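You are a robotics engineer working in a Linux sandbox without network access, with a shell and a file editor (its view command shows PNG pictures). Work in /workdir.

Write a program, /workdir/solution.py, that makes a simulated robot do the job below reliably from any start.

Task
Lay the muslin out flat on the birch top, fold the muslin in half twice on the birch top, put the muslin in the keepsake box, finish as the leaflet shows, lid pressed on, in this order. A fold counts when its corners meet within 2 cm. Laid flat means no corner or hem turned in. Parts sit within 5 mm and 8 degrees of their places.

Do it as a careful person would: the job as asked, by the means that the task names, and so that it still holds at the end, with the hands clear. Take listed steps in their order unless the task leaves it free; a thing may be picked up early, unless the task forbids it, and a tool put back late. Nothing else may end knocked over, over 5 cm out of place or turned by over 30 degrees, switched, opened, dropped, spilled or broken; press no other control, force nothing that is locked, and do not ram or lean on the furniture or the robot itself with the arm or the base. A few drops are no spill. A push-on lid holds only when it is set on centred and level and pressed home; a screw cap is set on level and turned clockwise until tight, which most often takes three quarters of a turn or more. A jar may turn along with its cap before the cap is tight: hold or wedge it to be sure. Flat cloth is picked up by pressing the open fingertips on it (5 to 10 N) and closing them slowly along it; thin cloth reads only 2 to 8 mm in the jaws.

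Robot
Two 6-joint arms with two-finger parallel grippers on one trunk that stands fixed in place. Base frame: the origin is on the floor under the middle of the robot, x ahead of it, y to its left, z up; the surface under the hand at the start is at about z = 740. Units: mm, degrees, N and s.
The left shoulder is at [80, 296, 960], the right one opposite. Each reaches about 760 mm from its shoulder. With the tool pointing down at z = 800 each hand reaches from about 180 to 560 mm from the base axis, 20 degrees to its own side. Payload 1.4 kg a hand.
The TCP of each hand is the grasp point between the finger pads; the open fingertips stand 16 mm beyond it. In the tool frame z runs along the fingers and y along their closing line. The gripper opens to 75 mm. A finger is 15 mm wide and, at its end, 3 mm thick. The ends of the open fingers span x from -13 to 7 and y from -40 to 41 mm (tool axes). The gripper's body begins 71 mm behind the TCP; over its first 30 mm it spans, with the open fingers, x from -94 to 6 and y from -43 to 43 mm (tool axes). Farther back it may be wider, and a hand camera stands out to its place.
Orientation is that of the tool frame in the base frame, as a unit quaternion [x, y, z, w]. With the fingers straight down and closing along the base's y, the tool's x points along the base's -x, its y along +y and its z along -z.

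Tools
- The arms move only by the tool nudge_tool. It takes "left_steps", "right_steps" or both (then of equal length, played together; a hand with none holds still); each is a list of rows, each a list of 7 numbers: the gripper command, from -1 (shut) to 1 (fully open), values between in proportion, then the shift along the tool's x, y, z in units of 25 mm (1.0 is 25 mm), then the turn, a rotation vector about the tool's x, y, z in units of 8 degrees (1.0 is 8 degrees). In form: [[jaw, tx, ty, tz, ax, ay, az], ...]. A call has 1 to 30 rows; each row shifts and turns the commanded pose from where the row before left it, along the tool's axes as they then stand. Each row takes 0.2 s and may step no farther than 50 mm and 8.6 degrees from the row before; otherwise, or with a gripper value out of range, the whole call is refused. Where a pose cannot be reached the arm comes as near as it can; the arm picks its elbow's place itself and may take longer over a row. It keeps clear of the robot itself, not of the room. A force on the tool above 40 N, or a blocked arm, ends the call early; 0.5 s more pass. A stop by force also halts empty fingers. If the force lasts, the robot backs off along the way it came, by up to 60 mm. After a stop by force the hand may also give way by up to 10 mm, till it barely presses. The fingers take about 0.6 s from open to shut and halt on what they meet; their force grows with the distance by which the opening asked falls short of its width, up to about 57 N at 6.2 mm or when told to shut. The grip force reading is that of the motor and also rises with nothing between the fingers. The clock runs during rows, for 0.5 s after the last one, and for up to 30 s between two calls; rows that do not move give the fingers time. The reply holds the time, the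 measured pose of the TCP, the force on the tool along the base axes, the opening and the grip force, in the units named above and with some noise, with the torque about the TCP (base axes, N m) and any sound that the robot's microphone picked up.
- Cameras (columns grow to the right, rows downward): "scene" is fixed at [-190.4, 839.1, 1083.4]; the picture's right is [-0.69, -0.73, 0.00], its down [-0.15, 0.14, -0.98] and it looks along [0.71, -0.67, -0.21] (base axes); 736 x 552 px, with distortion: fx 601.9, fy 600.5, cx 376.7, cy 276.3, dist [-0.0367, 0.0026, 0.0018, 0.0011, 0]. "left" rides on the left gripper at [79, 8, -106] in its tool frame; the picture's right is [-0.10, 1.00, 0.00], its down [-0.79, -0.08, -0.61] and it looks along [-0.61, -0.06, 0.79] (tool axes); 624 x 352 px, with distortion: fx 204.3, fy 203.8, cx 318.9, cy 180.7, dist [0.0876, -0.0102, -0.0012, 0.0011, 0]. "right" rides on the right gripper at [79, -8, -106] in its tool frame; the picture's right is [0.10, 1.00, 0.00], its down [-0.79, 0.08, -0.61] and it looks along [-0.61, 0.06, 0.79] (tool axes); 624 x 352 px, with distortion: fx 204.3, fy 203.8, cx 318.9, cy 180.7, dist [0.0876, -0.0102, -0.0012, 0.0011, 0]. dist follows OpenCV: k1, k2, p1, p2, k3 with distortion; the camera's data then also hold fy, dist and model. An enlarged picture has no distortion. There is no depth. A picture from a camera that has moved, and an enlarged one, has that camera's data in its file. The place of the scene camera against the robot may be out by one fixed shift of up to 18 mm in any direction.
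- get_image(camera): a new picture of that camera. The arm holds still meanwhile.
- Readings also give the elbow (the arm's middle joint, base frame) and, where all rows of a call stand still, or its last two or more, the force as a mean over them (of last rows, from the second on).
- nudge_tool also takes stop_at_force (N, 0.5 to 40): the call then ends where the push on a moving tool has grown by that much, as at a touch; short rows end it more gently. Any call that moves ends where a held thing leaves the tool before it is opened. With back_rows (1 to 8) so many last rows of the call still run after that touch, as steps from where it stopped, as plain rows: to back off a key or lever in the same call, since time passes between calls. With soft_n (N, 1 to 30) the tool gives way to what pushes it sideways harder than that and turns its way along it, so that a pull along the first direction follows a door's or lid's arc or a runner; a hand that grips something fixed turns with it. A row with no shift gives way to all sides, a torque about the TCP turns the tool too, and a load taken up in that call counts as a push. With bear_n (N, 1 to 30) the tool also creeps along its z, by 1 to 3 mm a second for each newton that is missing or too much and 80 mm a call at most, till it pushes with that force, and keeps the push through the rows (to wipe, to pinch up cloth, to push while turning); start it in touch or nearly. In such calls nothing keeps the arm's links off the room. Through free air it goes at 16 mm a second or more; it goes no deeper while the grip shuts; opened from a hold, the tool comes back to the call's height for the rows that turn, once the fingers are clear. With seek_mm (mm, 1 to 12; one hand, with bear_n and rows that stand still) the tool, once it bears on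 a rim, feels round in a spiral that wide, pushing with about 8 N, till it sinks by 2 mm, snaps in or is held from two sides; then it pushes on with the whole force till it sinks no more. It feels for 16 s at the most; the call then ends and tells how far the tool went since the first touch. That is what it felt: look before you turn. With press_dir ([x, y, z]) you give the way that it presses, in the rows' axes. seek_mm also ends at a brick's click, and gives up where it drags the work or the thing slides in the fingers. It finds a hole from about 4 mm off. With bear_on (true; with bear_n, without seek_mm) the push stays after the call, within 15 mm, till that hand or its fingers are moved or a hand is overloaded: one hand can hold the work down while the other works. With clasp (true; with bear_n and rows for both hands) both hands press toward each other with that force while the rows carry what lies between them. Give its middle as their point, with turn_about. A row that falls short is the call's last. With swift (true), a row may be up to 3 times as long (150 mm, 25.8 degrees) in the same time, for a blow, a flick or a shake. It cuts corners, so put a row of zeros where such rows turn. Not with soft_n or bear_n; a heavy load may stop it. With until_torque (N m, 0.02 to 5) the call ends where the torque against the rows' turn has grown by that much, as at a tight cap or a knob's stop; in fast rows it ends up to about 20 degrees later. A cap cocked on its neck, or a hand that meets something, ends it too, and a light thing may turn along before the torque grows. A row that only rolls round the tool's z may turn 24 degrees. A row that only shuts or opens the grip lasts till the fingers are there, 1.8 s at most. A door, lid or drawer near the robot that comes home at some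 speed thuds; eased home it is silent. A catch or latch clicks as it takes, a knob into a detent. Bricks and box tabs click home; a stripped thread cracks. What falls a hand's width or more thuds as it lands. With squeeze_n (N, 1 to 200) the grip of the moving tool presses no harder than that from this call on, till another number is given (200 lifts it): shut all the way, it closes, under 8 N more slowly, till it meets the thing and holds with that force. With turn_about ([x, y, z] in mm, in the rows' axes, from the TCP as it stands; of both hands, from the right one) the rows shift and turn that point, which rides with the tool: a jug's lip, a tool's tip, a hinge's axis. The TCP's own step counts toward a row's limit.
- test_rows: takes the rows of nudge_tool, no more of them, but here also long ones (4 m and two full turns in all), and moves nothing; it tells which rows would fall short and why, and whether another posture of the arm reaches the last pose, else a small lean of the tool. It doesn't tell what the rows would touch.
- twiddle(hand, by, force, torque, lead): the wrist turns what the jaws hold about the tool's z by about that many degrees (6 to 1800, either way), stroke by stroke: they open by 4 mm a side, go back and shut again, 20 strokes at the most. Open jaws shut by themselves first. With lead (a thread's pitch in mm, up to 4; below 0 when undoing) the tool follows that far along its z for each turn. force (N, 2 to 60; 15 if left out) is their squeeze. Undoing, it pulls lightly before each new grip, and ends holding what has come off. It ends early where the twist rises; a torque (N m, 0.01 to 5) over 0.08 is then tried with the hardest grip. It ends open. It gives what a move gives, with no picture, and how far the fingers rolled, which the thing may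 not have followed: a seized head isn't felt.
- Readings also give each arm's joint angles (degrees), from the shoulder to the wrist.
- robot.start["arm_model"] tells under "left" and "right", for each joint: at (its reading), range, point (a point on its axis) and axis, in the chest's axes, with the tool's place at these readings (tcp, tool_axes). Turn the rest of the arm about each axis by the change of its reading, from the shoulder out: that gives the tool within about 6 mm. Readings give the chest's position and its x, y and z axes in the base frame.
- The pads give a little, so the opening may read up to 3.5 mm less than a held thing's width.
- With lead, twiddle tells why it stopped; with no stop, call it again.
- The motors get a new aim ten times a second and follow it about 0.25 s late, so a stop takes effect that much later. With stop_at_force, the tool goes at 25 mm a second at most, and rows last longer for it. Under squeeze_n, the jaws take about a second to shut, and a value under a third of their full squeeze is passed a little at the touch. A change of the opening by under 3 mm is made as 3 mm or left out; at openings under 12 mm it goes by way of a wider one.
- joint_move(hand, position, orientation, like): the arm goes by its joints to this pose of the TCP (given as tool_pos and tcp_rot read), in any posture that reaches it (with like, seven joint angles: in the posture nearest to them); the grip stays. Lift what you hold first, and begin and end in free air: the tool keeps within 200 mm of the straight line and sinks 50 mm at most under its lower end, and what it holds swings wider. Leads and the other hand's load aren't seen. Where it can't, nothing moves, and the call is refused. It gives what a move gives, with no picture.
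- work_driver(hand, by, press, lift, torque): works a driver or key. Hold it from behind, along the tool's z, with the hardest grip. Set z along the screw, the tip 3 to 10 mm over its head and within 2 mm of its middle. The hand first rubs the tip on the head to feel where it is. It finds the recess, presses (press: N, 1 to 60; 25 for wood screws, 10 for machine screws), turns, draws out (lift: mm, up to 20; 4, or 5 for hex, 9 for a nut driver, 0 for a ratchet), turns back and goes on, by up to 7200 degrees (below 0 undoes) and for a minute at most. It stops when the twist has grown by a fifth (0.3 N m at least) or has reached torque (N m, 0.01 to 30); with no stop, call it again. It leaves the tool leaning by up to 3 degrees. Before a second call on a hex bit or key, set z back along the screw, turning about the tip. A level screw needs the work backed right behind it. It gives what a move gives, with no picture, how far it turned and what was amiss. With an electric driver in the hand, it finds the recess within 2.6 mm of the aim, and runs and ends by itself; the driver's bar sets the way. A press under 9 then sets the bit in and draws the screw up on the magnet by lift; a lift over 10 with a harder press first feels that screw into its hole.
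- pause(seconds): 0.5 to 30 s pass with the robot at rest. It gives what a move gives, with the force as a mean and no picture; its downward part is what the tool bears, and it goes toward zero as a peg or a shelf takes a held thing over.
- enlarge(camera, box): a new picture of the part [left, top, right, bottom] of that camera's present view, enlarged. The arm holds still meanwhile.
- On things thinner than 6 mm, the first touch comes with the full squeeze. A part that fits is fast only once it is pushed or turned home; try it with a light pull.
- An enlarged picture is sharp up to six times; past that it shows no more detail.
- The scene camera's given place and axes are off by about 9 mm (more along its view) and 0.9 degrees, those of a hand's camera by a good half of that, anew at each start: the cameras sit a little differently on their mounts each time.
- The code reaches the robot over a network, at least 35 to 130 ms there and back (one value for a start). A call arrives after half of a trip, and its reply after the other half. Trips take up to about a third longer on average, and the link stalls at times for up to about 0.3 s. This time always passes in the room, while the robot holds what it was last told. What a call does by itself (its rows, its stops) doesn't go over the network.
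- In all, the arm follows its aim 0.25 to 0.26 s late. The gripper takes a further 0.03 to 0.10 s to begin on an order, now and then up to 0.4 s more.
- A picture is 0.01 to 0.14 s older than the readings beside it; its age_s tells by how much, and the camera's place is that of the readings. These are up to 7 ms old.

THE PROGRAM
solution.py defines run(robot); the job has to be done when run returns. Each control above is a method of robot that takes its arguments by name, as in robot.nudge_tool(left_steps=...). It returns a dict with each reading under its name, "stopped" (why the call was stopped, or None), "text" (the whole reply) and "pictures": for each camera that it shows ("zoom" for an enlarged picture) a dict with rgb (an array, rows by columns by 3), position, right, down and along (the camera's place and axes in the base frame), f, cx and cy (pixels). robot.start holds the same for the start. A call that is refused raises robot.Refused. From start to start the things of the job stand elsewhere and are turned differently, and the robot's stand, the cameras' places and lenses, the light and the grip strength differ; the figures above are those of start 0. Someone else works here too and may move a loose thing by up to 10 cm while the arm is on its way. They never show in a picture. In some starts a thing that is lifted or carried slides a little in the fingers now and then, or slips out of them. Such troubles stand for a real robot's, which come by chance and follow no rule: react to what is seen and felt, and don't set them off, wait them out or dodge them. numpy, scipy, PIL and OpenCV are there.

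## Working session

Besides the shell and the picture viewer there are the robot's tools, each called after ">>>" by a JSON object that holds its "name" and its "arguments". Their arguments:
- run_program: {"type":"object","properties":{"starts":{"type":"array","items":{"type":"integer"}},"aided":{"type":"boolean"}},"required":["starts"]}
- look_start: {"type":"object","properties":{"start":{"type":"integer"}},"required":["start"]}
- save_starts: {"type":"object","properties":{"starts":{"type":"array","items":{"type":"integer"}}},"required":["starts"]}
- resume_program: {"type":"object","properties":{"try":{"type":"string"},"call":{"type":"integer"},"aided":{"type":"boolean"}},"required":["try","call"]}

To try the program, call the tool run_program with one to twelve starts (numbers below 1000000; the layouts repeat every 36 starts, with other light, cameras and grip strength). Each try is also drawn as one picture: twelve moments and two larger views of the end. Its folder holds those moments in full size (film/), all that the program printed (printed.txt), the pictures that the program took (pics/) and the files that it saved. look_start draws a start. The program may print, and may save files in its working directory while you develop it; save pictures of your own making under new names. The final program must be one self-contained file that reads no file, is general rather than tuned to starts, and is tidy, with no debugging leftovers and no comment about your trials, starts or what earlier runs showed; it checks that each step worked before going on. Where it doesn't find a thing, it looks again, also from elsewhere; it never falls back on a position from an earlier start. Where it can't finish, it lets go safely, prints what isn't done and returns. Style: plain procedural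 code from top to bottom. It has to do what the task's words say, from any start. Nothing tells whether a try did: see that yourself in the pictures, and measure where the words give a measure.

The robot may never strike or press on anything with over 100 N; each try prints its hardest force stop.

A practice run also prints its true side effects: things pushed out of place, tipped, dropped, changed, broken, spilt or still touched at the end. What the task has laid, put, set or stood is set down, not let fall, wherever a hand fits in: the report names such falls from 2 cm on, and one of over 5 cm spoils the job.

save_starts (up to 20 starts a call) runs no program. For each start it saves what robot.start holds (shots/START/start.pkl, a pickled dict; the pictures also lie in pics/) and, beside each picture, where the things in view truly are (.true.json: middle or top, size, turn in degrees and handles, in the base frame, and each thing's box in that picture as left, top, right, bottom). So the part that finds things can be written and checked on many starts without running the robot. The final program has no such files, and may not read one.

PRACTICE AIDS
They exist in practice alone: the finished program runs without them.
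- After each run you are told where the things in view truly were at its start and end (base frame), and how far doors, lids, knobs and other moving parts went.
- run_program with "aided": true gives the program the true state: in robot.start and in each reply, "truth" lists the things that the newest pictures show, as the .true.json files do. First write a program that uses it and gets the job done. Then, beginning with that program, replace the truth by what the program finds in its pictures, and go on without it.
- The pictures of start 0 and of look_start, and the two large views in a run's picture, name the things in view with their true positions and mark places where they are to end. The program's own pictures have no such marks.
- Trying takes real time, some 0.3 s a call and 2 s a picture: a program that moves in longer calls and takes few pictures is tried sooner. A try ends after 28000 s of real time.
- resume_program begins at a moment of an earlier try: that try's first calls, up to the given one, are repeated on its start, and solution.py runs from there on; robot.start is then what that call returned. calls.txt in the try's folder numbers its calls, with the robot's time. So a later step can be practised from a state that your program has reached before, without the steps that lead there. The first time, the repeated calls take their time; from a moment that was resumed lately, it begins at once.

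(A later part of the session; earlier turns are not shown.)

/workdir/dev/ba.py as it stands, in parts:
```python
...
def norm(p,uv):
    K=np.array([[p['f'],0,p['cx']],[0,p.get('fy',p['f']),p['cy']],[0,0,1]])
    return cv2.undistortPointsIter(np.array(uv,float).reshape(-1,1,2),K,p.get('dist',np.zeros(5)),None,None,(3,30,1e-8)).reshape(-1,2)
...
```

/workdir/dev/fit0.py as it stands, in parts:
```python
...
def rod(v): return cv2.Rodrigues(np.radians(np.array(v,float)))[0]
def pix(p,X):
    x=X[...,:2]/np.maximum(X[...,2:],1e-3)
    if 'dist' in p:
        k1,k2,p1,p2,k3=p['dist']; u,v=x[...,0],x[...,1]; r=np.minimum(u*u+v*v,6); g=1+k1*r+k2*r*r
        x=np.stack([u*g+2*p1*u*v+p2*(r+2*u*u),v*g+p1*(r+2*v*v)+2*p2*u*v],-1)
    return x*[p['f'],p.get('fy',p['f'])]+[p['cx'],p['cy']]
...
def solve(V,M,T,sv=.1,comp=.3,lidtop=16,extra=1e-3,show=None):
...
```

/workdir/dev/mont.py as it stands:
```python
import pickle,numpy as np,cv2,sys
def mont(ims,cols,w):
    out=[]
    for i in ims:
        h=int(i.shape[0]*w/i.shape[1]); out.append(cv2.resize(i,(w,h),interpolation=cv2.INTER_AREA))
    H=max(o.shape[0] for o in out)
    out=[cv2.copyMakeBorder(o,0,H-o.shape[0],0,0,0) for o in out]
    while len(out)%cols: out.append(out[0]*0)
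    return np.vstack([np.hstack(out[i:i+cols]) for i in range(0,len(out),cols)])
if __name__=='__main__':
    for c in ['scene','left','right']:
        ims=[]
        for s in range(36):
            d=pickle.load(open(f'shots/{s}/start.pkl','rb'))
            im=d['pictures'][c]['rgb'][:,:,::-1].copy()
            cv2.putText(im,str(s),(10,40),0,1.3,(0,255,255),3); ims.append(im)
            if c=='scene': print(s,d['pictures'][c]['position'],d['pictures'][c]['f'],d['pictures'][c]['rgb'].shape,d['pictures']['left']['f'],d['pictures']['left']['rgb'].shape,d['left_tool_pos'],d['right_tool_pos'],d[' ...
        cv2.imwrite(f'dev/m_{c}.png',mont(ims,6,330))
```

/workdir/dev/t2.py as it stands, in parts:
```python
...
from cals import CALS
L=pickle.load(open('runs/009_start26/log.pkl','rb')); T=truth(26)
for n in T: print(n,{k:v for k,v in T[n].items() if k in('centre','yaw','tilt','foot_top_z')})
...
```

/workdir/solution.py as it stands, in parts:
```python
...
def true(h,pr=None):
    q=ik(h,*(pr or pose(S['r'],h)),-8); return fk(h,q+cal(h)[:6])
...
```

View /workdir/dev/a.png

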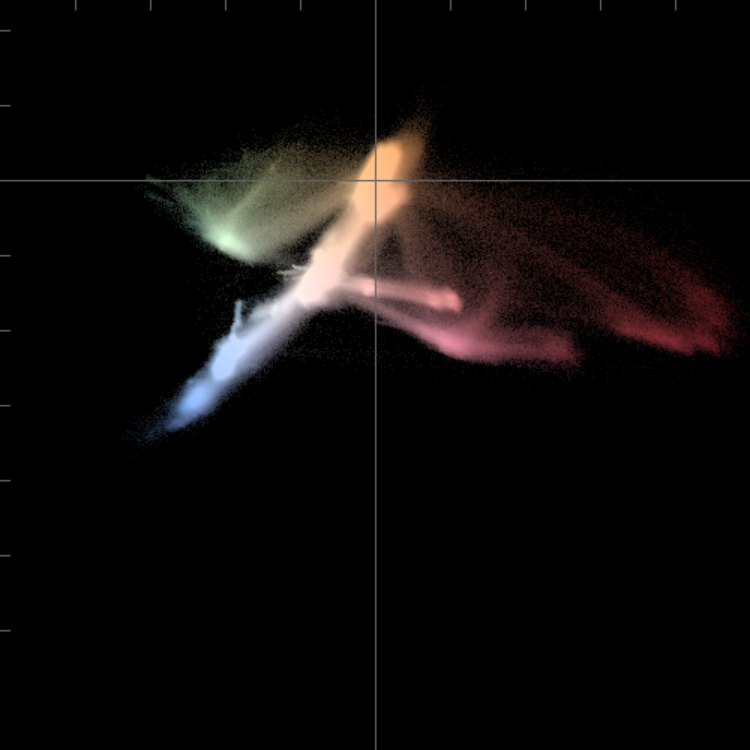

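```bash
cd /workdir
sed -n '/def grav/,/^def [a-z]*(/p' dev/ba2.py | head -20; sed -n '/def chain/,/^def grav/p' dev/ba2.py | head; cat > dev/t5.py <<'E'
import sys; sys.path.insert(0,'/workdir/dev')
from fit0 import *
ims=[]
for s in (0,22,26,29):
    V,x=pickle.load(open(f'dev/fit{s}.pkl','rb'))
    print(s,'obj',x[48:58])
    for k,h in enumerate(('left','right')):
        a=x[24*k:24*k+24]; W=[v for v in V if v['h']==h]
        g=np.percentile([v['im'][...,2].astype(np.float32) for v in W],70,axis=0).astype(np.float32)
        G=cv2.resize(g,None,fx=4,fy=4,interpolation=cv2.INTER_CUBIC)
        m=np.mean([v['m'][0] for v in W],0); Rm=Rot.from_matrix([v['m'][1] for v in W]).mean().as_matrix()
        C=m+a[6:9];R=Rm@rod(a[9:12]); o=[]
        for y in(-39,39):
            u=pix(W[0]['p'],(np.array([7,y,16.])-C)@R); i,j=int(u[1]*4),int(u[0]*4); w=G[i-50:i+50,j-50:j+50]
            th=(np.percentile(w,5)+np.percentile(w,70))/2; r,c=np.nonzero(w<th); top=r<=r.min()+4
            uv=(np.array([c[top].mean()+j-50,r.min()+i-50])+.5)/4-.5; d=R@np.r_[norm(W[0]['p'],uv)[0],1]; o.append((C+d*(16-C[2])/d[2])[:2])
            ims.append(cv2.resize(w,None,fx=2,fy=2))
        print(h,len(W),o,'comp',a[12:18],'m',m)
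cv2.imwrite('dev/a.png',np.vstack([np.hstack(ims[:8]),np.hstack(ims[8:])]))
E
python3 dev/t5.py
```

```text
def grav(h,q):
    P,A,p,R=chain(h,q)
    ms=[(1,1.47,(P[1]+P[2])/2),(2,.98,(P[2]+P[3])/2),(3,.47,(P[3]+P[4])/2),(4,.4,p),(5,.8,p+R@[8,0,75])]
    return np.array([sum(np.cross(c-P[j],[0,0,-9.81e-3*m])@A[j] for k,m,c in ms if k>=j) for j in range(6)])
def fit(V,M,sv=.3,comp=True):
def chain(h,q):
    s=SG[h]; P=[];A=[]
    p=np.array([60,-300.*s,960]); P.append(p);A.append(np.array([0,0,s]))
    R=rz(s*q[0]); p=p+R@[20,0,0]; P.append(p);A.append(R[:,1])
    R=R@ry(q[1]); p=p+R@[0,0,264.2]; P.append(p);A.append(R[:,1])
    R=R@ry(q[2]); p=p+R@[-59.8,0,245]; P.append(p);A.append(R[:,1])
    R=R@ry(q[3]); p=p+R@[0,0,73.8]; P.append(p);A.append(s*R[:,0])
    R=R@rx(s*(q[4]-90)); P.append(p);A.append(s*R[:,2])
    R=R@rz(s*q[5]); 
    return np.array(P),np.array(A),p,R
0 obj [-0.28 -0.56  0.36 -0.5  -4.22 -0.67  0.88 -1.9  -0.68 -0.49]
left 22 [array([  4.63, -40.9 ]), array([ 5.67, 38.95])] comp [0.   0.04 0.14 0.23 0.   0.  ] m [  80.12    7.26 -106.57]
right 14 [array([  7.33, -39.11]), array([ 6.75, 39.6 ])] comp [ 0.    0.01  0.05  0.21 -0.   -0.  ] m [  79.75   -8.15 -107.24]
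22 obj [-0.07 -0.21  0.17 -0.74 -6.93  1.48  2.39 -1.81 -0.81 -1.32]
left 22 [array([  4.47, -39.96]), array([ 4.51, 41.27])] comp [0.   0.03 0.07 0.18 0.   0.  ] m [  79.53    8.35 -106.47]
right 9 [array([  7.03, -35.99]), array([ 6.07, 41.92])] comp [ 0.   -0.02  0.02  0.09 -0.    0.  ] m [  79.46   -7.35 -107.29]
26 obj [-1.33  0.52  0.04  0.39  2.15  0.95  4.27 -0.65  0.12  0.15]
left 22 [array([  1.78, -43.36]), array([17.08, 33.72])] comp [ 0.   -0.04  0.1   0.1   0.01  0.  ] m [  79.42    7.13 -106.3 ]
right 14 [array([  5.66, -37.2 ]), array([ 4.95, 41.34])] comp [ 0.    0.03  0.09  0.03 -0.    0.  ] m [  79.3    -8.13 -107.07]
29 obj [-0.65  0.27  0.11  0.37  2.09  0.72  4.27 -0.6  -0.1  -0.1 ]
left 22 [array([  4.18, -41.04]), array([ 3.58, 40.08])] comp [ 0.   -0.    0.09  0.12  0.01  0.  ] m [  80.17    7.68 -106.4 ]
right 9 [array([  7.2 , -35.78]), array([ 6.22, 39.68])] comp [ 0.   -0.09  0.1   0.08  0.    0.  ] m [  79.81   -7.88 -106.77][ WARN:0@1.023] global loadsave.cpp:1063 imwrite_ Unsupported depth image for selected encoder is fallbacked to CV_8U.
```

```bash
mkdir -p /workdir/src; cd /workdir
cat > src/p1_arm.py <<'E'
"""Lay out and fold the muslin, pack the keepsake box as the leaflet shows, and press its lid on.

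Lengths are in mm and angles in degrees, in the base frame. A pose is (position, rotation matrix).
"""
import cv2
import numpy as np
from scipy.ndimage import map_coordinates
from scipy.spatial.transform import Rotation

HANDS = ('left', 'right')
SIDE = {'left': 1, 'right': -1}
X, Y, Z = np.eye(3)
TABLE = 740.
FINGERTIP = 16.
JOINT_RANGE = np.array([[-140, 140], [-88, 118], [16, 175], [-88, 88], [-88, 88], [-118, 118.]])

STATE = {}                                          # the robot and its newest readings
AIM = {}                                            # each hand's commanded pose, as the motors read
JAW = {}                                            # each hand's commanded opening
ERROR = {hand: np.zeros(12) for hand in HANDS}      # joint offsets, camera shift, camera turn
THINGS = {}                                         # the pose in which each thing was last seen


# ---------------------------------------------------------------- geometry

def turn(vector):
    return cv2.Rodrigues(np.radians(np.asarray(vector, float)))[0]


def turn_vector(rotation):
    return Rotation.from_matrix(rotation).as_rotvec(degrees=True)


def unit(vector):
    return vector / np.linalg.norm(vector)


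def distance(a, b):
    return np.linalg.norm(np.asarray(a)[..., :2] - np.asarray(b)[..., :2], axis=-1)


def bearing(vector):
    return np.degrees(np.arctan2(vector[1], vector[0]))


def heading(yaw):
    return turn(yaw * Z)[:, 0]


def wrap(angle, period=360):
    return (angle + period / 2) % period - period / 2


def at_height(point, z):
    return np.array([point[0], point[1], z], float)


def downward(yaw=0., pitch=0., roll=0.):
    """A tool that points down, faces along yaw, and has its fingertips swung forward by pitch."""
    return turn(yaw * Z) @ turn(-pitch * Y) @ turn(roll * X) @ np.diag([-1., 1., -1.])


# ---------------------------------------------------------------- kinematics

def shoulder(hand):
    return np.array([60., 300. * SIDE[hand], 960.])


def azimuth(hand, point):
    return bearing(np.asarray(point)[:2] - shoulder(hand)[:2])


def tool_pose(hand, q):
    rotation = turn(q[0] * Z)
    position = shoulder(hand) + rotation @ [20, 0, 0]
    for angle, link in zip(q[1:4], ([0, 0, 264.2], [-59.8, 0, 245], [0, 0, 73.8])):
        rotation = rotation @ turn(angle * Y)
        position = position + rotation @ link
    rotation = rotation @ turn(q[4] * X) @ turn(q[5] * Z)
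    return position + rotation @ [44.1, 0, 166.6], rotation


def joints(hand, pose):
    """The joint angles for a pose; beyond the arm's length, those of the stretched arm."""
    position, rotation = pose
    wrist = position - rotation @ [44.1, 0, 166.6] - shoulder(hand)
    swing = bearing(wrist)
    local = turn(-swing * Z) @ rotation
    side = np.degrees(np.arcsin(-local[1, 2]))
    pitch = np.degrees(np.arctan2(local[0, 2], local[2, 2])) % 360
    roll = bearing((turn(-side * X) @ turn(-pitch * Y) @ local)[:, 0])
    out = np.hypot(*wrist[:2]) - 20 - 73.8 * np.sin(np.radians(pitch))
    up = wrist[2] - 73.8 * np.cos(np.radians(pitch))
    bend = np.arccos(np.clip((out ** 2 + up ** 2 - 264.2 ** 2 - 252.2 ** 2) / (2 * 264.2 * 252.2), -1, 1))
    upper = np.degrees(np.arctan2(out, up) - np.arctan2(252.2 * np.sin(bend), 264.2 + 252.2 * np.cos(bend)))
    elbow = np.degrees(bend) + 13.72
    return np.array([swing, upper, elbow, pitch - upper - elbow, side, roll])


def slack(q, error):
    """How far the joints truly stand from their readings: fixed offsets and the elbow's sag."""
    return error[:6] + [0, 0, .55 * np.sin(np.radians(q[1] + q[2] - 14)), 0, 0, 0]


def true_pose(hand, read):
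    q = joints(hand, read)
    return tool_pose(hand, q + slack(q, ERROR[hand]))


def read_pose(hand, pose):
    q = joints(hand, pose)
    return tool_pose(hand, q - slack(q, ERROR[hand]))


def reachable(hand, pose, margin=3.):
    q = joints(hand, pose)
    q = q - slack(q, ERROR[hand])
    return bool(np.all(q > JOINT_RANGE[:, 0] + margin) and np.all(q < JOINT_RANGE[:, 1] - margin) and q[2] > 35)


def leaning(hand, position, rotation):
    """That pose, leant outward as little as the arm needs to reach it."""
    axis = heading(azimuth(hand, position) - 90)
    for lean in range(0, 70, 2):
        pose = np.asarray(position, float), turn(lean * axis) @ rotation
        if reachable(hand, pose):
            return pose
    raise RuntimeError(f'the {hand} hand cannot reach {np.round(position)}')


# ---------------------------------------------------------------- motion

def reading(hand):
    reply = STATE['reply']
    return np.array(reply[hand + '_tool_pos'], float), Rotation.from_quat(reply[hand + '_tcp_rot']).as_matrix()


def where(hand):
    return true_pose(hand, reading(hand))


def aimed(hand):
    return true_pose(hand, AIM[hand])


def opening(hand):
    return STATE['reply'][hand + '_gripper_width']


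def step_count(a, b, step):
    angle = np.linalg.norm(turn_vector(a[1].T @ b[1]))
    return max(1, int(np.ceil(max(np.linalg.norm(b[0] - a[0]) / step, angle / min(7.5, step / 4 + 2)))))


def between(a, b, part):
    return a[0] + (b[0] - a[0]) * part, a[1] @ turn(turn_vector(a[1].T @ b[1]) * part)


def route(hand, a, b, step=40., count=None):
    """Poses along the straight line from a to b; by way of the joints where that is out of reach."""
    count = count or step_count(a, b, step)
    path = [between(a, b, (i + 1) / count) for i in range(count)]
    if all(reachable(hand, pose, .5) for pose in path[:-1]):
        return path
    first, last = joints(hand, a), joints(hand, b)
    while True:
        path = [tool_pose(hand, first + (last - first) * (i + 1) / count) for i in range(count)]
        if all(step_count(u, v, step) == 1 for u, v in zip([a] + path, path)):
            return path
        count += 1


def play(paths, jaws=None, rest=0, **options):
    """Runs the hands along paths of true poses, with an opening for each row. False if they were stopped."""
    count = max(len(path) for path in paths.values()) + rest
    for first in range(0, count, 30):
        steps = {}
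        for hand, path in paths.items():
            widths = np.atleast_1d((jaws or {}).get(hand, JAW[hand]))
            rows = steps[hand + '_steps'] = []
            for i in range(first, min(first + 30, count)):
                (position, rotation), AIM[hand] = AIM[hand], read_pose(hand, path[min(i, len(path) - 1)])
                JAW[hand] = float(widths[min(i, len(widths) - 1)])
                shift = rotation.T @ (AIM[hand][0] - position) / 25
                spin = turn_vector(rotation.T @ AIM[hand][1]) / 8
                rows.append([JAW[hand] / 37.5 - 1] + np.round(np.r_[shift, spin], 6).tolist())
        reply = STATE['reply'] = STATE['robot'].nudge_tool(**steps, **options)
        if reply['stopped'] or 'as far as' in reply['text']:
            AIM.update({hand: reading(hand) for hand in paths})
            return False
    return True


def move(hand, *poses, step=40., jaw=None, rest=0, **options):
    path = [aimed(hand)]
    for pose in poses:
        path += route(hand, path[-1], pose, step)
    return play({hand: path[1:]}, None if jaw is None else {hand: jaw}, rest, **options)


def shift(hand, offset, **options):
    position, rotation = aimed(hand)
    return move(hand, leaning(hand, position + offset, rotation), **options)


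def steady(*hands):
    """A dying wiggle of all joints, which works off their friction so that the hands come to their aims."""
    swings = np.outer([1, 1, -.9, -.9, .7, .7, -.5, -.5, .3, .3, -.15, 0], [.7, 1, -1, 1, 1, 1])
    play({hand: [tool_pose(hand, joints(hand, aimed(hand)) + swing) for swing in swings] for hand in hands})


def park(hand, **options):
    move(hand, leaning(hand, [270, 300 * SIDE[hand], 980], downward()), **options)
E
cat > dev/design.py <<'E'
import sys,pickle,json; sys.path.insert(0,'/workdir/src')
from p1_arm import *
np.set_printoptions(precision=2,suppress=True,linewidth=200)
d=pickle.load(open('shots/0/start.pkl','rb'))
def truth(s):
    T={}
    for c in ['scene','left','right']:
        for t in json.load(open(f'shots/{s}/pics/000_{c}.true.json'))['things']: T.setdefault(t['name'],t)
    return T
def pix(X):
    x=X[:,:2]/np.maximum(X[:,2:],1e-3); r=np.minimum((x*x).sum(1,keepdims=True),6); return x*(1+.0876*r-.0102*r*r)*204+[319,181]
def cub(s,h):
    lo=np.array([-s/2,-s/2,0]);hi=np.array([s/2,s/2,h]);o=[]
    for a in range(3):
        b,c=[k for k in range(3) if k!=a]
        for i in(0,1):
            for j in(0,1):
                for t in np.arange(lo[a]+10,hi[a]-1,30):
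                    P=np.zeros(3);P[a]=t;P[b]=(lo,hi)[i][b];P[c]=(lo,hi)[j][c];o.append([P,np.eye(3)[a],np.eye(3)[b]*(2*i-1),np.eye(3)[c]*(2*j-1)])
    return np.array(o)
M=[cub(208,70),cub(216,20)]
rng=np.random.default_rng(0)
for h in HANDS:
    s=SIDE[h]; p=d['pictures'][h]; P=np.array(d[h+'_tool_pos']);Q=Rotation.from_quat(d[h+'_tcp_rot']).as_matrix()
    mC=Q.T@(p['position']-P); mR=Q.T@np.array([p['right'],p['down'],p['along']]).T
    occ=cv2.dilate(cv2.morphologyEx((p['rgb'].max(2)<62).astype(np.uint8),cv2.MORPH_OPEN,np.ones((5,5))),np.ones((9,9))); occ[:140]=0
    def info(pose,T):
        q=joints(h,pose)
        def cam(x): P,Q=tool_pose(h,q+x[:6]+x[22:28]); return P+Q@(mC+x[6:9]),Q@mR@turn(x[9:12])
        def objs(x): return [(np.r_[T['keepsake box']['centre'][:2],740]+x[12:15],turn([0,0,x[15]])),(np.r_[T['keepsake lid']['centre'][:2],746]+x[16:19],turn(x[19:22])@turn(Z*T['keepsake lid']['yaw']))]
        x=np.zeros(28);C,R=cam(x);sel=[]
        for m,(t,O) in zip(M,objs(x)):
            W=m[:,0]@O.T+t;ok=((C-W)*(m[:,2]@O.T)).sum(1)*((C-W)*(m[:,3]@O.T)).sum(1)<0;Xc=(W-C)@R;u=pix(Xc)
            ok&=(Xc[:,2]>20)&(np.hypot(Xc[:,0],Xc[:,1])<2*Xc[:,2])&(u>8).all(1)&(u<[616,344]).all(1); ok[ok]&=occ[u[ok,1].astype(int),u[ok,0].astype(int)]==0
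            tt=pix(Xc+m[:,1]@O.T@R)-u;n=tt[:,::-1]*[1,-1]/(np.linalg.norm(tt,axis=1)[:,None]+1e-9);sel.append((m[ok,0],n[ok]))
        def f(x):
            C,R=cam(x);return np.concatenate([(pix((m@O.T+t-C)@R)*n).sum(1) for (m,n),(t,O) in zip(sel,objs(x))])
        J=np.array([f(e)-f(x) for e in np.eye(28)*1e-3])/1e-3/.4;A=J@J.T;A[22:,22:]+=np.diag(np.array([.2,.08,.08,.15,.15,.15])**-2)
        return A[:22,:22]-A[:22,22:]@np.linalg.solve(A[22:,22:],A[22:,:22]),[len(m) for m,n in sel]
    Ts=[truth(k) for k in(0,5,22,33)]
    cand=[]
    while len(cand)<500:
        v=np.array([rng.integers(23,42)*10,s*rng.integers(-6,36)*10,rng.integers(86,104)*10,rng.integers(-10,11)*10,rng.integers(-3,4)*10,rng.integers(-3,4)*10])
        pose=(v[:3].astype(float),downward(*v[3:]))
        if not reachable(h,pose,9): continue
        pts=pose[0]+np.array([[-94,60,-71],[-94,-60,-71],[0,45,16],[0,-45,16],[100,0,-106],[-94,60,-170],[-94,-60,-170]])@pose[1].T
        if pts[:,2].min()<850 or pts[:,0].max()>510 or pts[:,0].min()<190 or pts[:,1].min()<-420 or (s*pts[:,1]).min()<-110: continue
        cand.append((v,[info(pose,T) for T in Ts]))
    def tips(x): return pix((np.array([[5.3,-39.8,16],[5.3,39.8,16]])-mC-x[6:9])@mR@turn(x[9:12])).ravel()
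    J=np.array([tips(e)-tips(np.zeros(22)) for e in np.eye(22)*1e-3])/1e-3/.7
    A0=np.diag(np.r_[[1,1.5,1.5,2.5,2.5,2.5],[6]*3,[.5]*3,[50,50,1.5,20],[50,50,3,2,2,20]]**-2.)+J@J.T
    work=[(300,180,0),(540,180,-10),(420,60,-30),(350,0,-40),(450,330,0),(350,300,0)] if s>0 else [(300,-80,30),(540,-80,25),(420,60,40),(400,-200,0),(580,-380,-10),(350,0,40)]
    Js=[]
    for a,b,yaw in work:
        q=joints(h,leaning(h,[a,b,760],downward(yaw)));Js.append(np.array([tool_pose(h,q+e)[0]-tool_pose(h,q)[0] for e in np.eye(6)*1e-3]).T/1e-3)
    Js=np.vstack(Js)
    def cost(ids,full=False):
        o=[np.diag(Js@np.linalg.inv(A0+sum(cand[i][1][k][0] for i in ids))[:6,:6]@Js.T) for k in range(len(Ts))]
        return np.sqrt(np.mean(o,0).reshape(-1,3).mean(0)) if full else np.mean(o)
    for n in(5,7,10):
        ids=list(range(n))
        for it in range(2):
            for k in range(n): ids[k]=min(range(len(cand)),key=lambda i:cost(ids[:k]+[i]+ids[k+1:])+1e3*(i in ids[:k]+ids[k+1:]))
        print(h,n,cost(ids,True))
        if n==7:
            for i in ids: print(cand[i][0].tolist(),[c[1] for c in cand[i][1]])
E
OMP_NUM_THREADS=1 timeout 550 python3 dev/design.py
```

```text
left 5 [3.01 5.97 1.06]
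left 7 [2.99 5.97 0.92]
[350, 140, 880, 0, -10, 10] [[24, 13], [25, 7], [24, 13], [14, 4]]
[390, 350, 990, -90, 30, 10] [[16, 29], [24, 30], [16, 25], [17, 18]]
[300, 70, 890, 40, -10, -30] [[9, 18], [19, 13], [9, 15], [4, 6]]
[310, 340, 920, 80, -20, -30] [[24, 0], [18, 0], [24, 0], [19, 0]]
[290, 200, 1020, -80, -10, 20] [[19, 19], [29, 12], [19, 15], [16, 11]]
[310, 280, 890, -80, 0, 30] [[17, 9], [24, 1], [17, 4], [14, 1]]
[300, 10, 1020, -20, 10, -10] [[8, 29], [13, 27], [8, 28], [3, 25]]
left 10 [2.97 5.96 0.8 ]
right 5 [4.03 6.51 1.17]
right 7 [4.02 6.51 0.95]
[320, 0, 950, 0, 10, 0] [[22, 22], [28, 18], [22, 20], [12, 13]]
[300, -90, 900, 70, 30, -20] [[24, 14], [27, 1], [24, 10], [17, 3]]
[380, -10, 960, 30, 10, 10] [[29, 10], [29, 5], [29, 8], [31, 0]]
[290, -170, 880, -60, -20, 20] [[0, 26], [2, 13], [0, 22], [0, 25]]
[290, -320, 900, 30, 20, 20] [[27, 30], [22, 29], [27, 28], [32, 21]]
[260, -270, 970, 80, 20, 0] [[32, 30], [32, 16], [32, 24], [22, 18]]
[380, -60, 990, 70, 0, -30] [[20, 15], [27, 5], [20, 12], [15, 6]]
right 10 [4.01 6.5  0.83]
```

```bash
cd /workdir; sed -i 's/np.r_\[\[1,1.5,1.5/np.r_[[.01,1.5,1.5/; s/for n in(5,7,10)/for n in(4,6,9)/; s/if n==7/if n==6/' dev/design.py; OMP_NUM_THREADS=1 timeout 550 python3 dev/design.py
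```

```text
left 4 [0.79 0.52 1.18]
left 6 [0.67 0.45 1.03]
[290, -50, 960, 20, -20, -10] [[10, 26], [14, 26], [10, 27], [12, 21]]
[290, 340, 990, -60, 30, 0] [[19, 27], [28, 19], [19, 24], [15, 24]]
[310, 120, 890, -60, 10, 30] [[8, 21], [17, 19], [8, 22], [4, 8]]
[310, 340, 920, 80, -20, -30] [[24, 0], [18, 0], [24, 0], [19, 0]]
[290, 200, 1020, -80, -10, 20] [[19, 19], [29, 12], [19, 15], [16, 11]]
[310, 280, 890, -80, 0, 30] [[17, 9], [24, 1], [17, 4], [14, 1]]
left 9 [0.58 0.4  0.85]
right 4 [0.79 0.67 1.21]
right 6 [0.64 0.53 1.01]
[320, 0, 950, 0, 10, 0] [[22, 22], [28, 18], [22, 20], [12, 13]]
[290, -170, 880, -60, -20, 20] [[0, 26], [2, 13], [0, 22], [0, 25]]
[300, 10, 880, -30, 0, -10] [[8, 27], [13, 24], [8, 26], [3, 25]]
[300, -90, 900, 70, 30, -20] [[24, 14], [27, 1], [24, 10], [17, 3]]
[290, -320, 900, 30, 20, 20] [[27, 30], [22, 29], [27, 28], [32, 21]]
[380, -10, 960, 30, 10, 10] [[29, 10], [29, 5], [29, 8], [31, 0]]
right 9 [0.53 0.44 0.87]
```

```bash
cd /workdir; cat > src/p2_see.py <<'E'


# ---------------------------------------------------------------- pictures

BALANCE = {}                                        # colour gains that give the wood one hue in both cameras
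MOUNT = {}                                          # each camera's given pose in its tool's axes


def balance_colours(hand, rgb):
    pixels = cv2.blur(rgb.astype(np.float32), (3, 3)).reshape(-1, 3) + 4
    red, blue = np.log(pixels[:, 0] / pixels[:, 1]), np.log(pixels[:, 2] / pixels[:, 1])
    warm = (pixels[:, 0] > 70) & (red > .1) & (blue < -.2)
    warm &= blue < np.median(blue[warm])
    gains = np.exp([.17 - np.median(red[warm]), 0, -.33 - np.median(blue[warm])])
    BALANCE[hand] = (gains / np.median(pixels[warm, 1])).astype(np.float32)


def as_view(hand, shot):
    position, rotation = reading(hand)
    axes = np.array([shot['right'], shot['down'], shot['along']]).T
    return {'hand': hand, 'rgb': shot['rgb'] * BALANCE[hand], 'joints': joints(hand, reading(hand)),
            'mount': (rotation.T @ (shot['position'] - position), rotation.T @ axes),
            'focal': np.array([shot['f'], shot.get('fy', shot['f'])]), 'centre': np.array([shot['cx'], shot['cy']]),
            'dist': np.array(shot.get('dist', np.zeros(5)), float)}


def picture(hand):
    return as_view(hand, STATE['robot'].get_image(camera=hand)['pictures'][hand])


def camera(view, error=None, play_in_joints=0):
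    error = ERROR[view['hand']] if error is None else error
    position, rotation = tool_pose(view['hand'], view['joints'] + slack(view['joints'], error) + play_in_joints)
    return position + rotation @ (view['mount'][0] + error[6:9]), rotation @ view['mount'][1] @ turn(error[9:])


def project(view, points, eye=None):
    """Where points show in the picture; far outside it for those that the lens does not take in."""
    position, rotation = eye or camera(view)
    local = (points - position) @ rotation
    u, v = np.moveaxis(local[..., :2] / np.maximum(local[..., 2:], 1e-3), -1, 0)
    k1, k2, p1, p2, k3 = view['dist']
    r = np.minimum(u * u + v * v, 6)
    gain = 1 + r * (k1 + r * (k2 + r * k3))
    bent = [u * gain + 2 * p1 * u * v + p2 * (r + 2 * u * u), v * gain + p1 * (r + 2 * v * v) + 2 * p2 * u * v]
    return np.stack(bent, -1) * view['focal'] + view['centre']


def sample(image, pixels, outside=0.):
    return map_coordinates(image, [pixels[..., 1], pixels[..., 0]], order=1, cval=outside, output=float)


def colour(view, name):
    """A map of the picture that is positive where it shows that colour."""
    if name not in view:
        r, g, b = np.moveaxis(cv2.GaussianBlur(view['rgb'], (0, 0), .7) + .03, -1, 0)
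        red, blue = np.log(r / g), np.log(b / g)
        view[name] = {
            'dark': lambda: .36 - np.maximum(np.maximum(r, g), b),
            'blue': lambda: np.minimum(blue - red - .12, blue + .02),
            'green': lambda: np.minimum(-red - .04, .04 - blue),
            'red': lambda: red - blue / 2 - .62,
            'wood': lambda: np.minimum(np.minimum(red - .03, .4 - red), -blue - .14),
            'white': lambda: .16 - np.hypot(red - .01, blue + .02),
        }[name]()
        if name != 'dark':
            view[name] = np.minimum(view[name], .1 - colour(view, 'dark'))
    return view[name]


def ground(middle, size, z, step):
    """A level grid of points about middle; its rows go along x and its columns along y."""
    spans = [middle[i] + np.arange(-size[i] / 2, size[i] / 2 + step / 2, step) for i in range(2)]
    xs, ys = np.meshgrid(*spans, indexing='ij')
    return np.dstack([xs, ys, np.full_like(xs, z)])


# ---------------------------------------------------------------- fitting shapes to outlines

def cuboid(size, bottom=0., spacing=6.):
    """Points on a cuboid's edges, each with the edge's direction and the normals of its two faces."""
    low, high = np.array([[-size[0] / 2, -size[1] / 2, bottom], [size[0] / 2, size[1] / 2, bottom + size[2]]])
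    axes, edges = np.eye(3), []
    for along, a, b in ((0, 1, 2), (1, 0, 2), (2, 0, 1)):
        for sign_a, sign_b in ((-1, -1), (-1, 1), (1, -1), (1, 1)):
            corner = np.where(axes[a] * sign_a + axes[b] * sign_b > 0, high, low)
            for run in np.arange(spacing / 2, size[along] - 1, spacing):
                edges.append([corner + axes[along] * run, axes[along], axes[a] * sign_a, axes[b] * sign_b])
    return np.array(edges)


BOX_SIZE, LID_SIZE = (208., 208., 70.), (216., 216., 20.)
BOX_EDGES, LID_EDGES = cuboid(BOX_SIZE), cuboid(LID_SIZE)


def placed(points, pose):
    return np.asarray(points) @ pose[1].T + pose[0]


def outline(view, edges, pose, eye):
    """Those edge points that bound the shape in this view: the points, their pixels and outward normals."""
    points = placed(edges[:, 0], pose)
    along, face_a, face_b = (edges[:, i] @ pose[1].T for i in (1, 2, 3))
    pixels = project(view, points, eye)
    keep = np.sum((eye[0] - points) * face_a, 1) * np.sum((eye[0] - points) * face_b, 1) < 0
    keep &= np.all((pixels > 4) & (pixels < np.array(view['rgb'].shape[1::-1]) - 5), 1)
    points, pixels = points[keep], pixels[keep]
    normals = (project(view, points + along[keep], eye) - pixels)[:, ::-1] * [1, -1]
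    outward = project(view, points + (face_a + face_b)[keep], eye) - pixels
    normals *= (np.sign(np.sum(normals * outward, 1)) / np.linalg.norm(normals, axis=1))[:, None]
    return edges[keep, 0], pixels, normals


def borders(view, expected, inner, outer, weights, reach):
    """Moves each outline point along its normal to where the inner colour meets an outer one."""
    points, pixels, normals = expected
    offsets = np.arange(-reach - 2.5, reach + 2.6, .5)
    line = pixels[:, None] + offsets[:, None] * normals[:, None]
    level = sample(view['rgb'] @ np.float32(weights), line)
    fall = level[:, 3:-7] - level[:, 7:-3]
    beyond = np.max([sample(colour(view, name), line) for name in outer], 0)
    valid = (sample(colour(view, inner), line)[:, :-10] > 0) & (beyond[:, 10:] > 0) & (fall > .05)
    offsets, rows = offsets[5:-5], np.arange(len(points))[:, None]
    best = np.argmax(fall * valid * (1 - .4 * abs(offsets) / reach), 1)[:, None]
    near = np.clip(best + np.arange(-2, 3), 0, len(offsets) - 1)
    share = np.maximum(fall[rows, near] - fall[rows, best] / 2, 1e-9)
    found = pixels + normals * (np.sum(offsets[near] * share, 1) / share.sum(1))[:, None]
    keep = valid[rows, best].ravel()
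    return points[keep], found[keep], normals[keep]


def blue_borders(view, edges, pose, eye, reach):
    return borders(view, outline(view, edges, pose, eye), 'blue', ('wood', 'white'), (-1, 0, 1), reach)


def gaps(view, seen, pose, eye):
    points, pixels, normals = seen
    return np.sum((project(view, placed(points, pose), eye) - pixels) * normals, 1)


def improve(misfit, x, spread, scale):
    """One robust least-squares step, with x held near zero by its spread."""
    errors = misfit(x)
    slopes = np.array([misfit(x + nudge) - errors for nudge in np.eye(len(x)) * 1e-3]) / 1e-3
    weights = .3 / (scale ** 2 + errors ** 2)
    normal = (slopes * weights) @ slopes.T + np.diag(np.power(spread, -2.))
    return x - np.linalg.solve(normal, slopes @ (weights * errors) + x * np.power(spread, -2.))


def nudged(pose, change):
    return pose[0] + change[:3], turn(change[3:6]) @ pose[1]


# ---------------------------------------------------------------- calibration

CALIBRATION_POSES = {                               # x, y, z, yaw, pitch, roll
    'left': [(290, 340, 990, -60, 30, 0), (290, 200, 1020, -80, -10, 20), (310, 280, 890, -80, 0, 30),
             (310, 120, 890, -60, 10, 30), (290, -30, 960, 20, -15, -10), (300, 70, 890, 40, -10, -30),
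             (310, 340, 920, 70, -20, -30)],
    'right': [(290, -170, 890, -60, -20, 20), (300, 10, 890, -30, 0, -10), (320, 0, 950, 0, 10, 0),
              (380, -10, 960, 30, 10, 10), (300, -90, 900, 70, 30, -20), (260, -270, 970, 80, 20, 0),
              (290, -300, 900, 30, 20, 20)]}
FINGER_ENDS = np.array([[5.3, -39.8, FINGERTIP], [5.3, 39.8, FINGERTIP]])


def square_matches(view, grid, step):
    """For each yaw and place on the grid, how well a blue square of the lid's size fits the view there."""
    pixels = project(view, grid)
    evidence = np.float32(sample(colour(view, 'blue'), pixels) > 0) - (sample(colour(view, 'wood'), pixels) > 0)
    local = ground((0, 0), (360, 360), 0, step)
    matches = []
    for yaw in range(0, 90, 5):
        size = np.max(abs(local @ turn(yaw * Z)), -1)
        pattern = np.float32(size < 108) - 1.5 * np.float32((size > 112) & (size < 135))
        matches.append(cv2.filter2D(evidence, -1, pattern / np.sum(size < 108), borderType=cv2.BORDER_CONSTANT))
    return np.array(matches)


def rough_squares(views):
    """Rough poses of the two blue squares on the table: the box, which stands to the left, and the lid."""
    grid = ground((380, 0), (560, 1160), TABLE + 40, 8.)
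    matches = np.array([square_matches(view, grid, 8.) for view in views])
    total, poses = np.maximum(matches.max(1), 0).sum(0), []
    for _ in range(2):
        middle = grid.reshape(-1, 3)[total.argmax()]
        yaw = 5. * np.maximum(matches[:, :, distance(grid, middle) < 50].max(2), 0).sum(0).argmax()
        poses.append((at_height(middle, TABLE), turn(wrap(yaw, 90) * Z)))
        total[distance(grid, middle) < 210] = 0
    return sorted(poses, key=lambda pose: -pose[0][1])


def finger_ends(views):
    """The pixels of the open fingers' ends, which stand still while the background changes."""
    zoom = 4
    level = np.percentile([view['rgb'][..., 0] for view in views], 70, axis=0).astype(np.float32)
    level = cv2.resize(level, None, fx=zoom, fy=zoom, interpolation=cv2.INTER_CUBIC)
    ends = []
    for guess in project(views[0], FINGER_ENDS, views[0]['mount']):
        left, top = ((guess - 30) * zoom).astype(int)
        window = level[top:top + 60 * zoom, left:left + 60 * zoom]
        dark = np.uint8(window < (np.percentile(window, 3) + np.percentile(window, 65)) / 2)
        _, labels, stats, _ = cv2.connectedComponentsWithStats(dark)
        rows, columns = np.nonzero(labels == 1 + stats[1:, 4].argmax())
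        ends.append([columns[rows <= rows.min() + zoom].mean() + left, rows.min() + top])
    return (np.array(ends) + .5) / zoom - .5


def fit_arms(views):
    """Finds both arms' errors, and the poses of box and lid, that explain all views. Gives the worst view's gap."""
    rough = rough_squares(views)
    own = {hand: [view for view in views if view['hand'] == hand] for hand in HANDS}
    ends = {hand: finger_ends(own[hand]) for hand in HANDS}
    arm = [1.5, 1.5, 1.5, 2.5, 2.5, 2.5, 6, 6, 6, .5, .5, .5]
    spread = np.r_[arm, arm, [50, 50, .7, .01, .01, 15], [50, 50, 6, 2, 2, 15], [.2, .08, .08, .15, .15, .15] * len(views)]
    x = np.zeros(len(spread))

    def unpack(x):
        errors = {'left': x[:12], 'right': x[12:24]}
        eyes = [camera(view, errors[view['hand']], play) for view, play in zip(views, x[36:].reshape(-1, 6))]
        return errors, [nudged(rough[0], x[24:30]), nudged(rough[1], x[30:36])], eyes

    def finger_gaps(hand, error):
        position, rotation = own[hand][0]['mount']
        return (project(own[hand][0], FINGER_ENDS, (position + error[6:9], rotation @ turn(error[9:]))) - ends[hand]).ravel()

    def view_gaps(x):
        _, poses, eyes = unpack(x)
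        return [np.concatenate([gaps(view, part, pose, eye) for part, pose in zip(both, poses)])
                for view, both, eye in zip(views, seen, eyes)]

    def misfit(x):
        return np.concatenate(view_gaps(x) + [finger_gaps('left', x[:12]), finger_gaps('right', x[12:24])])

    for reach in (40, 30, 22, 15, 9, 5, 3, 3):
        _, poses, eyes = unpack(x)
        seen = [[blue_borders(view, edges, pose, eye, reach) for edges, pose in zip((BOX_EDGES, LID_EDGES), poses)]
                for view, eye in zip(views, eyes)]
        x = improve(misfit, x, spread, reach / 5)
    errors, (THINGS['box'], THINGS['lid']), _ = unpack(x)
    ERROR.update(errors)
    return max(np.median(abs(gap)) if len(gap) > 15 else np.inf for gap in view_gaps(x))


def calibrate():
    for _ in range(3):
        views = []
        for hand in HANDS:
            ERROR[hand] = np.zeros(12)
            park(hand, jaw=75)
        for hand in HANDS:
            for pose in CALIBRATION_POSES[hand]:
                move(hand, (np.array(pose[:3], float), downward(*pose[3:])), rest=2)
                views.append(picture(hand))
            park(hand)
        if fit_arms(views) < .5:
            return
    raise RuntimeError('the box and its lid were not found')


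def begin(robot):
    STATE.update(robot=robot, reply=robot.start)
    for hand in HANDS:
        AIM[hand], JAW[hand] = reading(hand), 75.
        balance_colours(hand, robot.start['pictures'][hand]['rgb'])
        MOUNT[hand] = as_view(hand, robot.start['pictures'][hand])['mount']
E
cat > dev/dbg.py <<'E'


# ================= development layer
import pickle, time, traceback
np.set_printoptions(precision=1, suppress=True, linewidth=220)
DBG = {'views': [], 'calls': 0, 'truth': {}}
def say(*a):
    if 'out' not in DBG: DBG['out'] = open('out.txt', 'w')
    print(f"[{DBG['calls']} t{STATE['reply']['time_s']:.0f}]", *a, file=DBG['out'], flush=True)
class Proxy:
    def __init__(self, robot): self.robot = robot; self.start = robot.start; self.Refused = robot.Refused; self.note(robot.start)
    def note(self, r):
        if 'truth' in r: DBG['truth'].update({t['name']: t for t in r['truth']})
    def __getattr__(self, name):
        def call(**k):
            r = getattr(self.robot, name)(**k); DBG['calls'] += 1; self.note(r)
            if name == 'nudge_tool':
                odd = [l for l in r['text'].split('\n') if not l.startswith(('left_', 'right_', 'chest', 'time_s', 'truth')) and 'joints allow' not in l]
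                if odd: say('  !!', odd)
            return r
        return call
_as_view = as_view
def as_view(hand, shot):
    v = _as_view(hand, shot)
    DBG['views'].append(dict({k: w for k, w in v.items() if k != 'rgb'}, png=cv2.imencode('.png', shot['rgb'])[1], gain=BALANCE[hand], call=DBG['calls'],
        tag=[f.name for f in traceback.extract_stack()[-6:-1]], truth=dict(DBG['truth']), things=dict(THINGS), jaw=JAW.get(hand), t=STATE['reply']['time_s']))
    return v
def muslin(tag=''):
    m = DBG['truth'].get('muslin', {})
    say(tag, 'muslin', [list(map(int, c)) for c in m.get('own_corners', [])], m.get('lies_open'), m.get('top_z'))
    return np.array(m.get('own_corners'))
def state(hand, tag=''):
    r = STATE['reply']; say(' ', tag, hand, where(hand)[0], 'aim', aimed(hand)[0], 'F', r.get(hand + '_mean force', r[hand + '_wrist_force']), 'w', opening(hand), r[hand + '_grip_force'])
def run(robot):
    t = time.time()
    try: main(Proxy(robot))
    except Exception: say(traceback.format_exc()); print('EXC', traceback.format_exc().split('\n')[-2])
    finally:
        say('end; real', round(time.time() - t))
        pickle.dump(dict(views=DBG['views'], error=ERROR, things=THINGS, mount=MOUNT, extra=DBG.get('extra')), open('log.pkl', 'wb'))
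E
cat > dev/mk.sh <<'E'
cd /workdir; cat src/p[1-8]*.py > dev/sol.py; cat dev/sol.py dev/dbg.py dev/$1.py > solution.py; python3 -m py_compile solution.py; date
E
cat > dev/off.py <<'E'
import sys,pickle,json,glob; sys.path.insert(0,'/workdir/dev')
import sol
from sol import *
from mont import mont
np.set_printoptions(precision=1,suppress=True,linewidth=220)
def truth(s):
    T={}
    for c in ['scene','left','right']:
        for t in json.load(open(f'/workdir/shots/{s%36}/pics/000_{c}.true.json'))['things']: T.setdefault(t['name'],t)
    return T
def load(run):
    L=pickle.load(open(run+'/log.pkl','rb')); ERROR.update(L['error']); THINGS.update(L['things']); MOUNT.update(L['mount'])
    for v in L['views']: v['rgb']=cv2.imdecode(v['png'],1)*v['gain']
    return L['views']
def bgr(v): return np.clip(v['rgb'][:,:,::-1]*135,0,255).astype(np.uint8).copy()
def top(v,mid=(440,50),size=(400,400),z=743,step=1):
    u=project(v,ground(mid,size,z,step)).astype(np.float32); return cv2.remap(bgr(v),u[...,0],u[...,1],cv2.INTER_LINEAR)[::-1,::-1].copy()
def label(im,t): cv2.putText(im,str(t),(4,16),0,.55,(0,255,255),2); return im
def runs(n): return sorted(glob.glob(f'/workdir/runs/{int(n):03d}_start*'),key=lambda r:int(r.split('start')[-1]))
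def sno(r): return int(r.split('start')[-1])
E
cat > dev/e5.py <<'E'
def main(robot):
    begin(robot)
    _fit = fit_arms
    def fit(v):
        g = _fit(v); say('gap', g, ERROR, THINGS); return 0
    globals()['fit_arms'] = fit
    calibrate()
    # survey pictures for developing the detectors
    for hand, poses in (('right', [(430, -250, 900, 0, 15, 0), (400, -330, 900, -10, 10, 0), (470, -330, 890, -10, 25, 0), (440, -200, 900, -30, 20, 0), (470, -30, 930, 40, 20, 0)]), ('left', [(450, 110, 930, -30, 15, 0), (400, 60, 1000, -30, 15, 0)])):
        for p in poses:
            move(hand, leaning(hand, p[:3], downward(*p[3:])), rest=2); picture(hand)
        park(hand)
E
bash dev/mk.sh e5
```

```text
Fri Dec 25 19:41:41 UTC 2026
```

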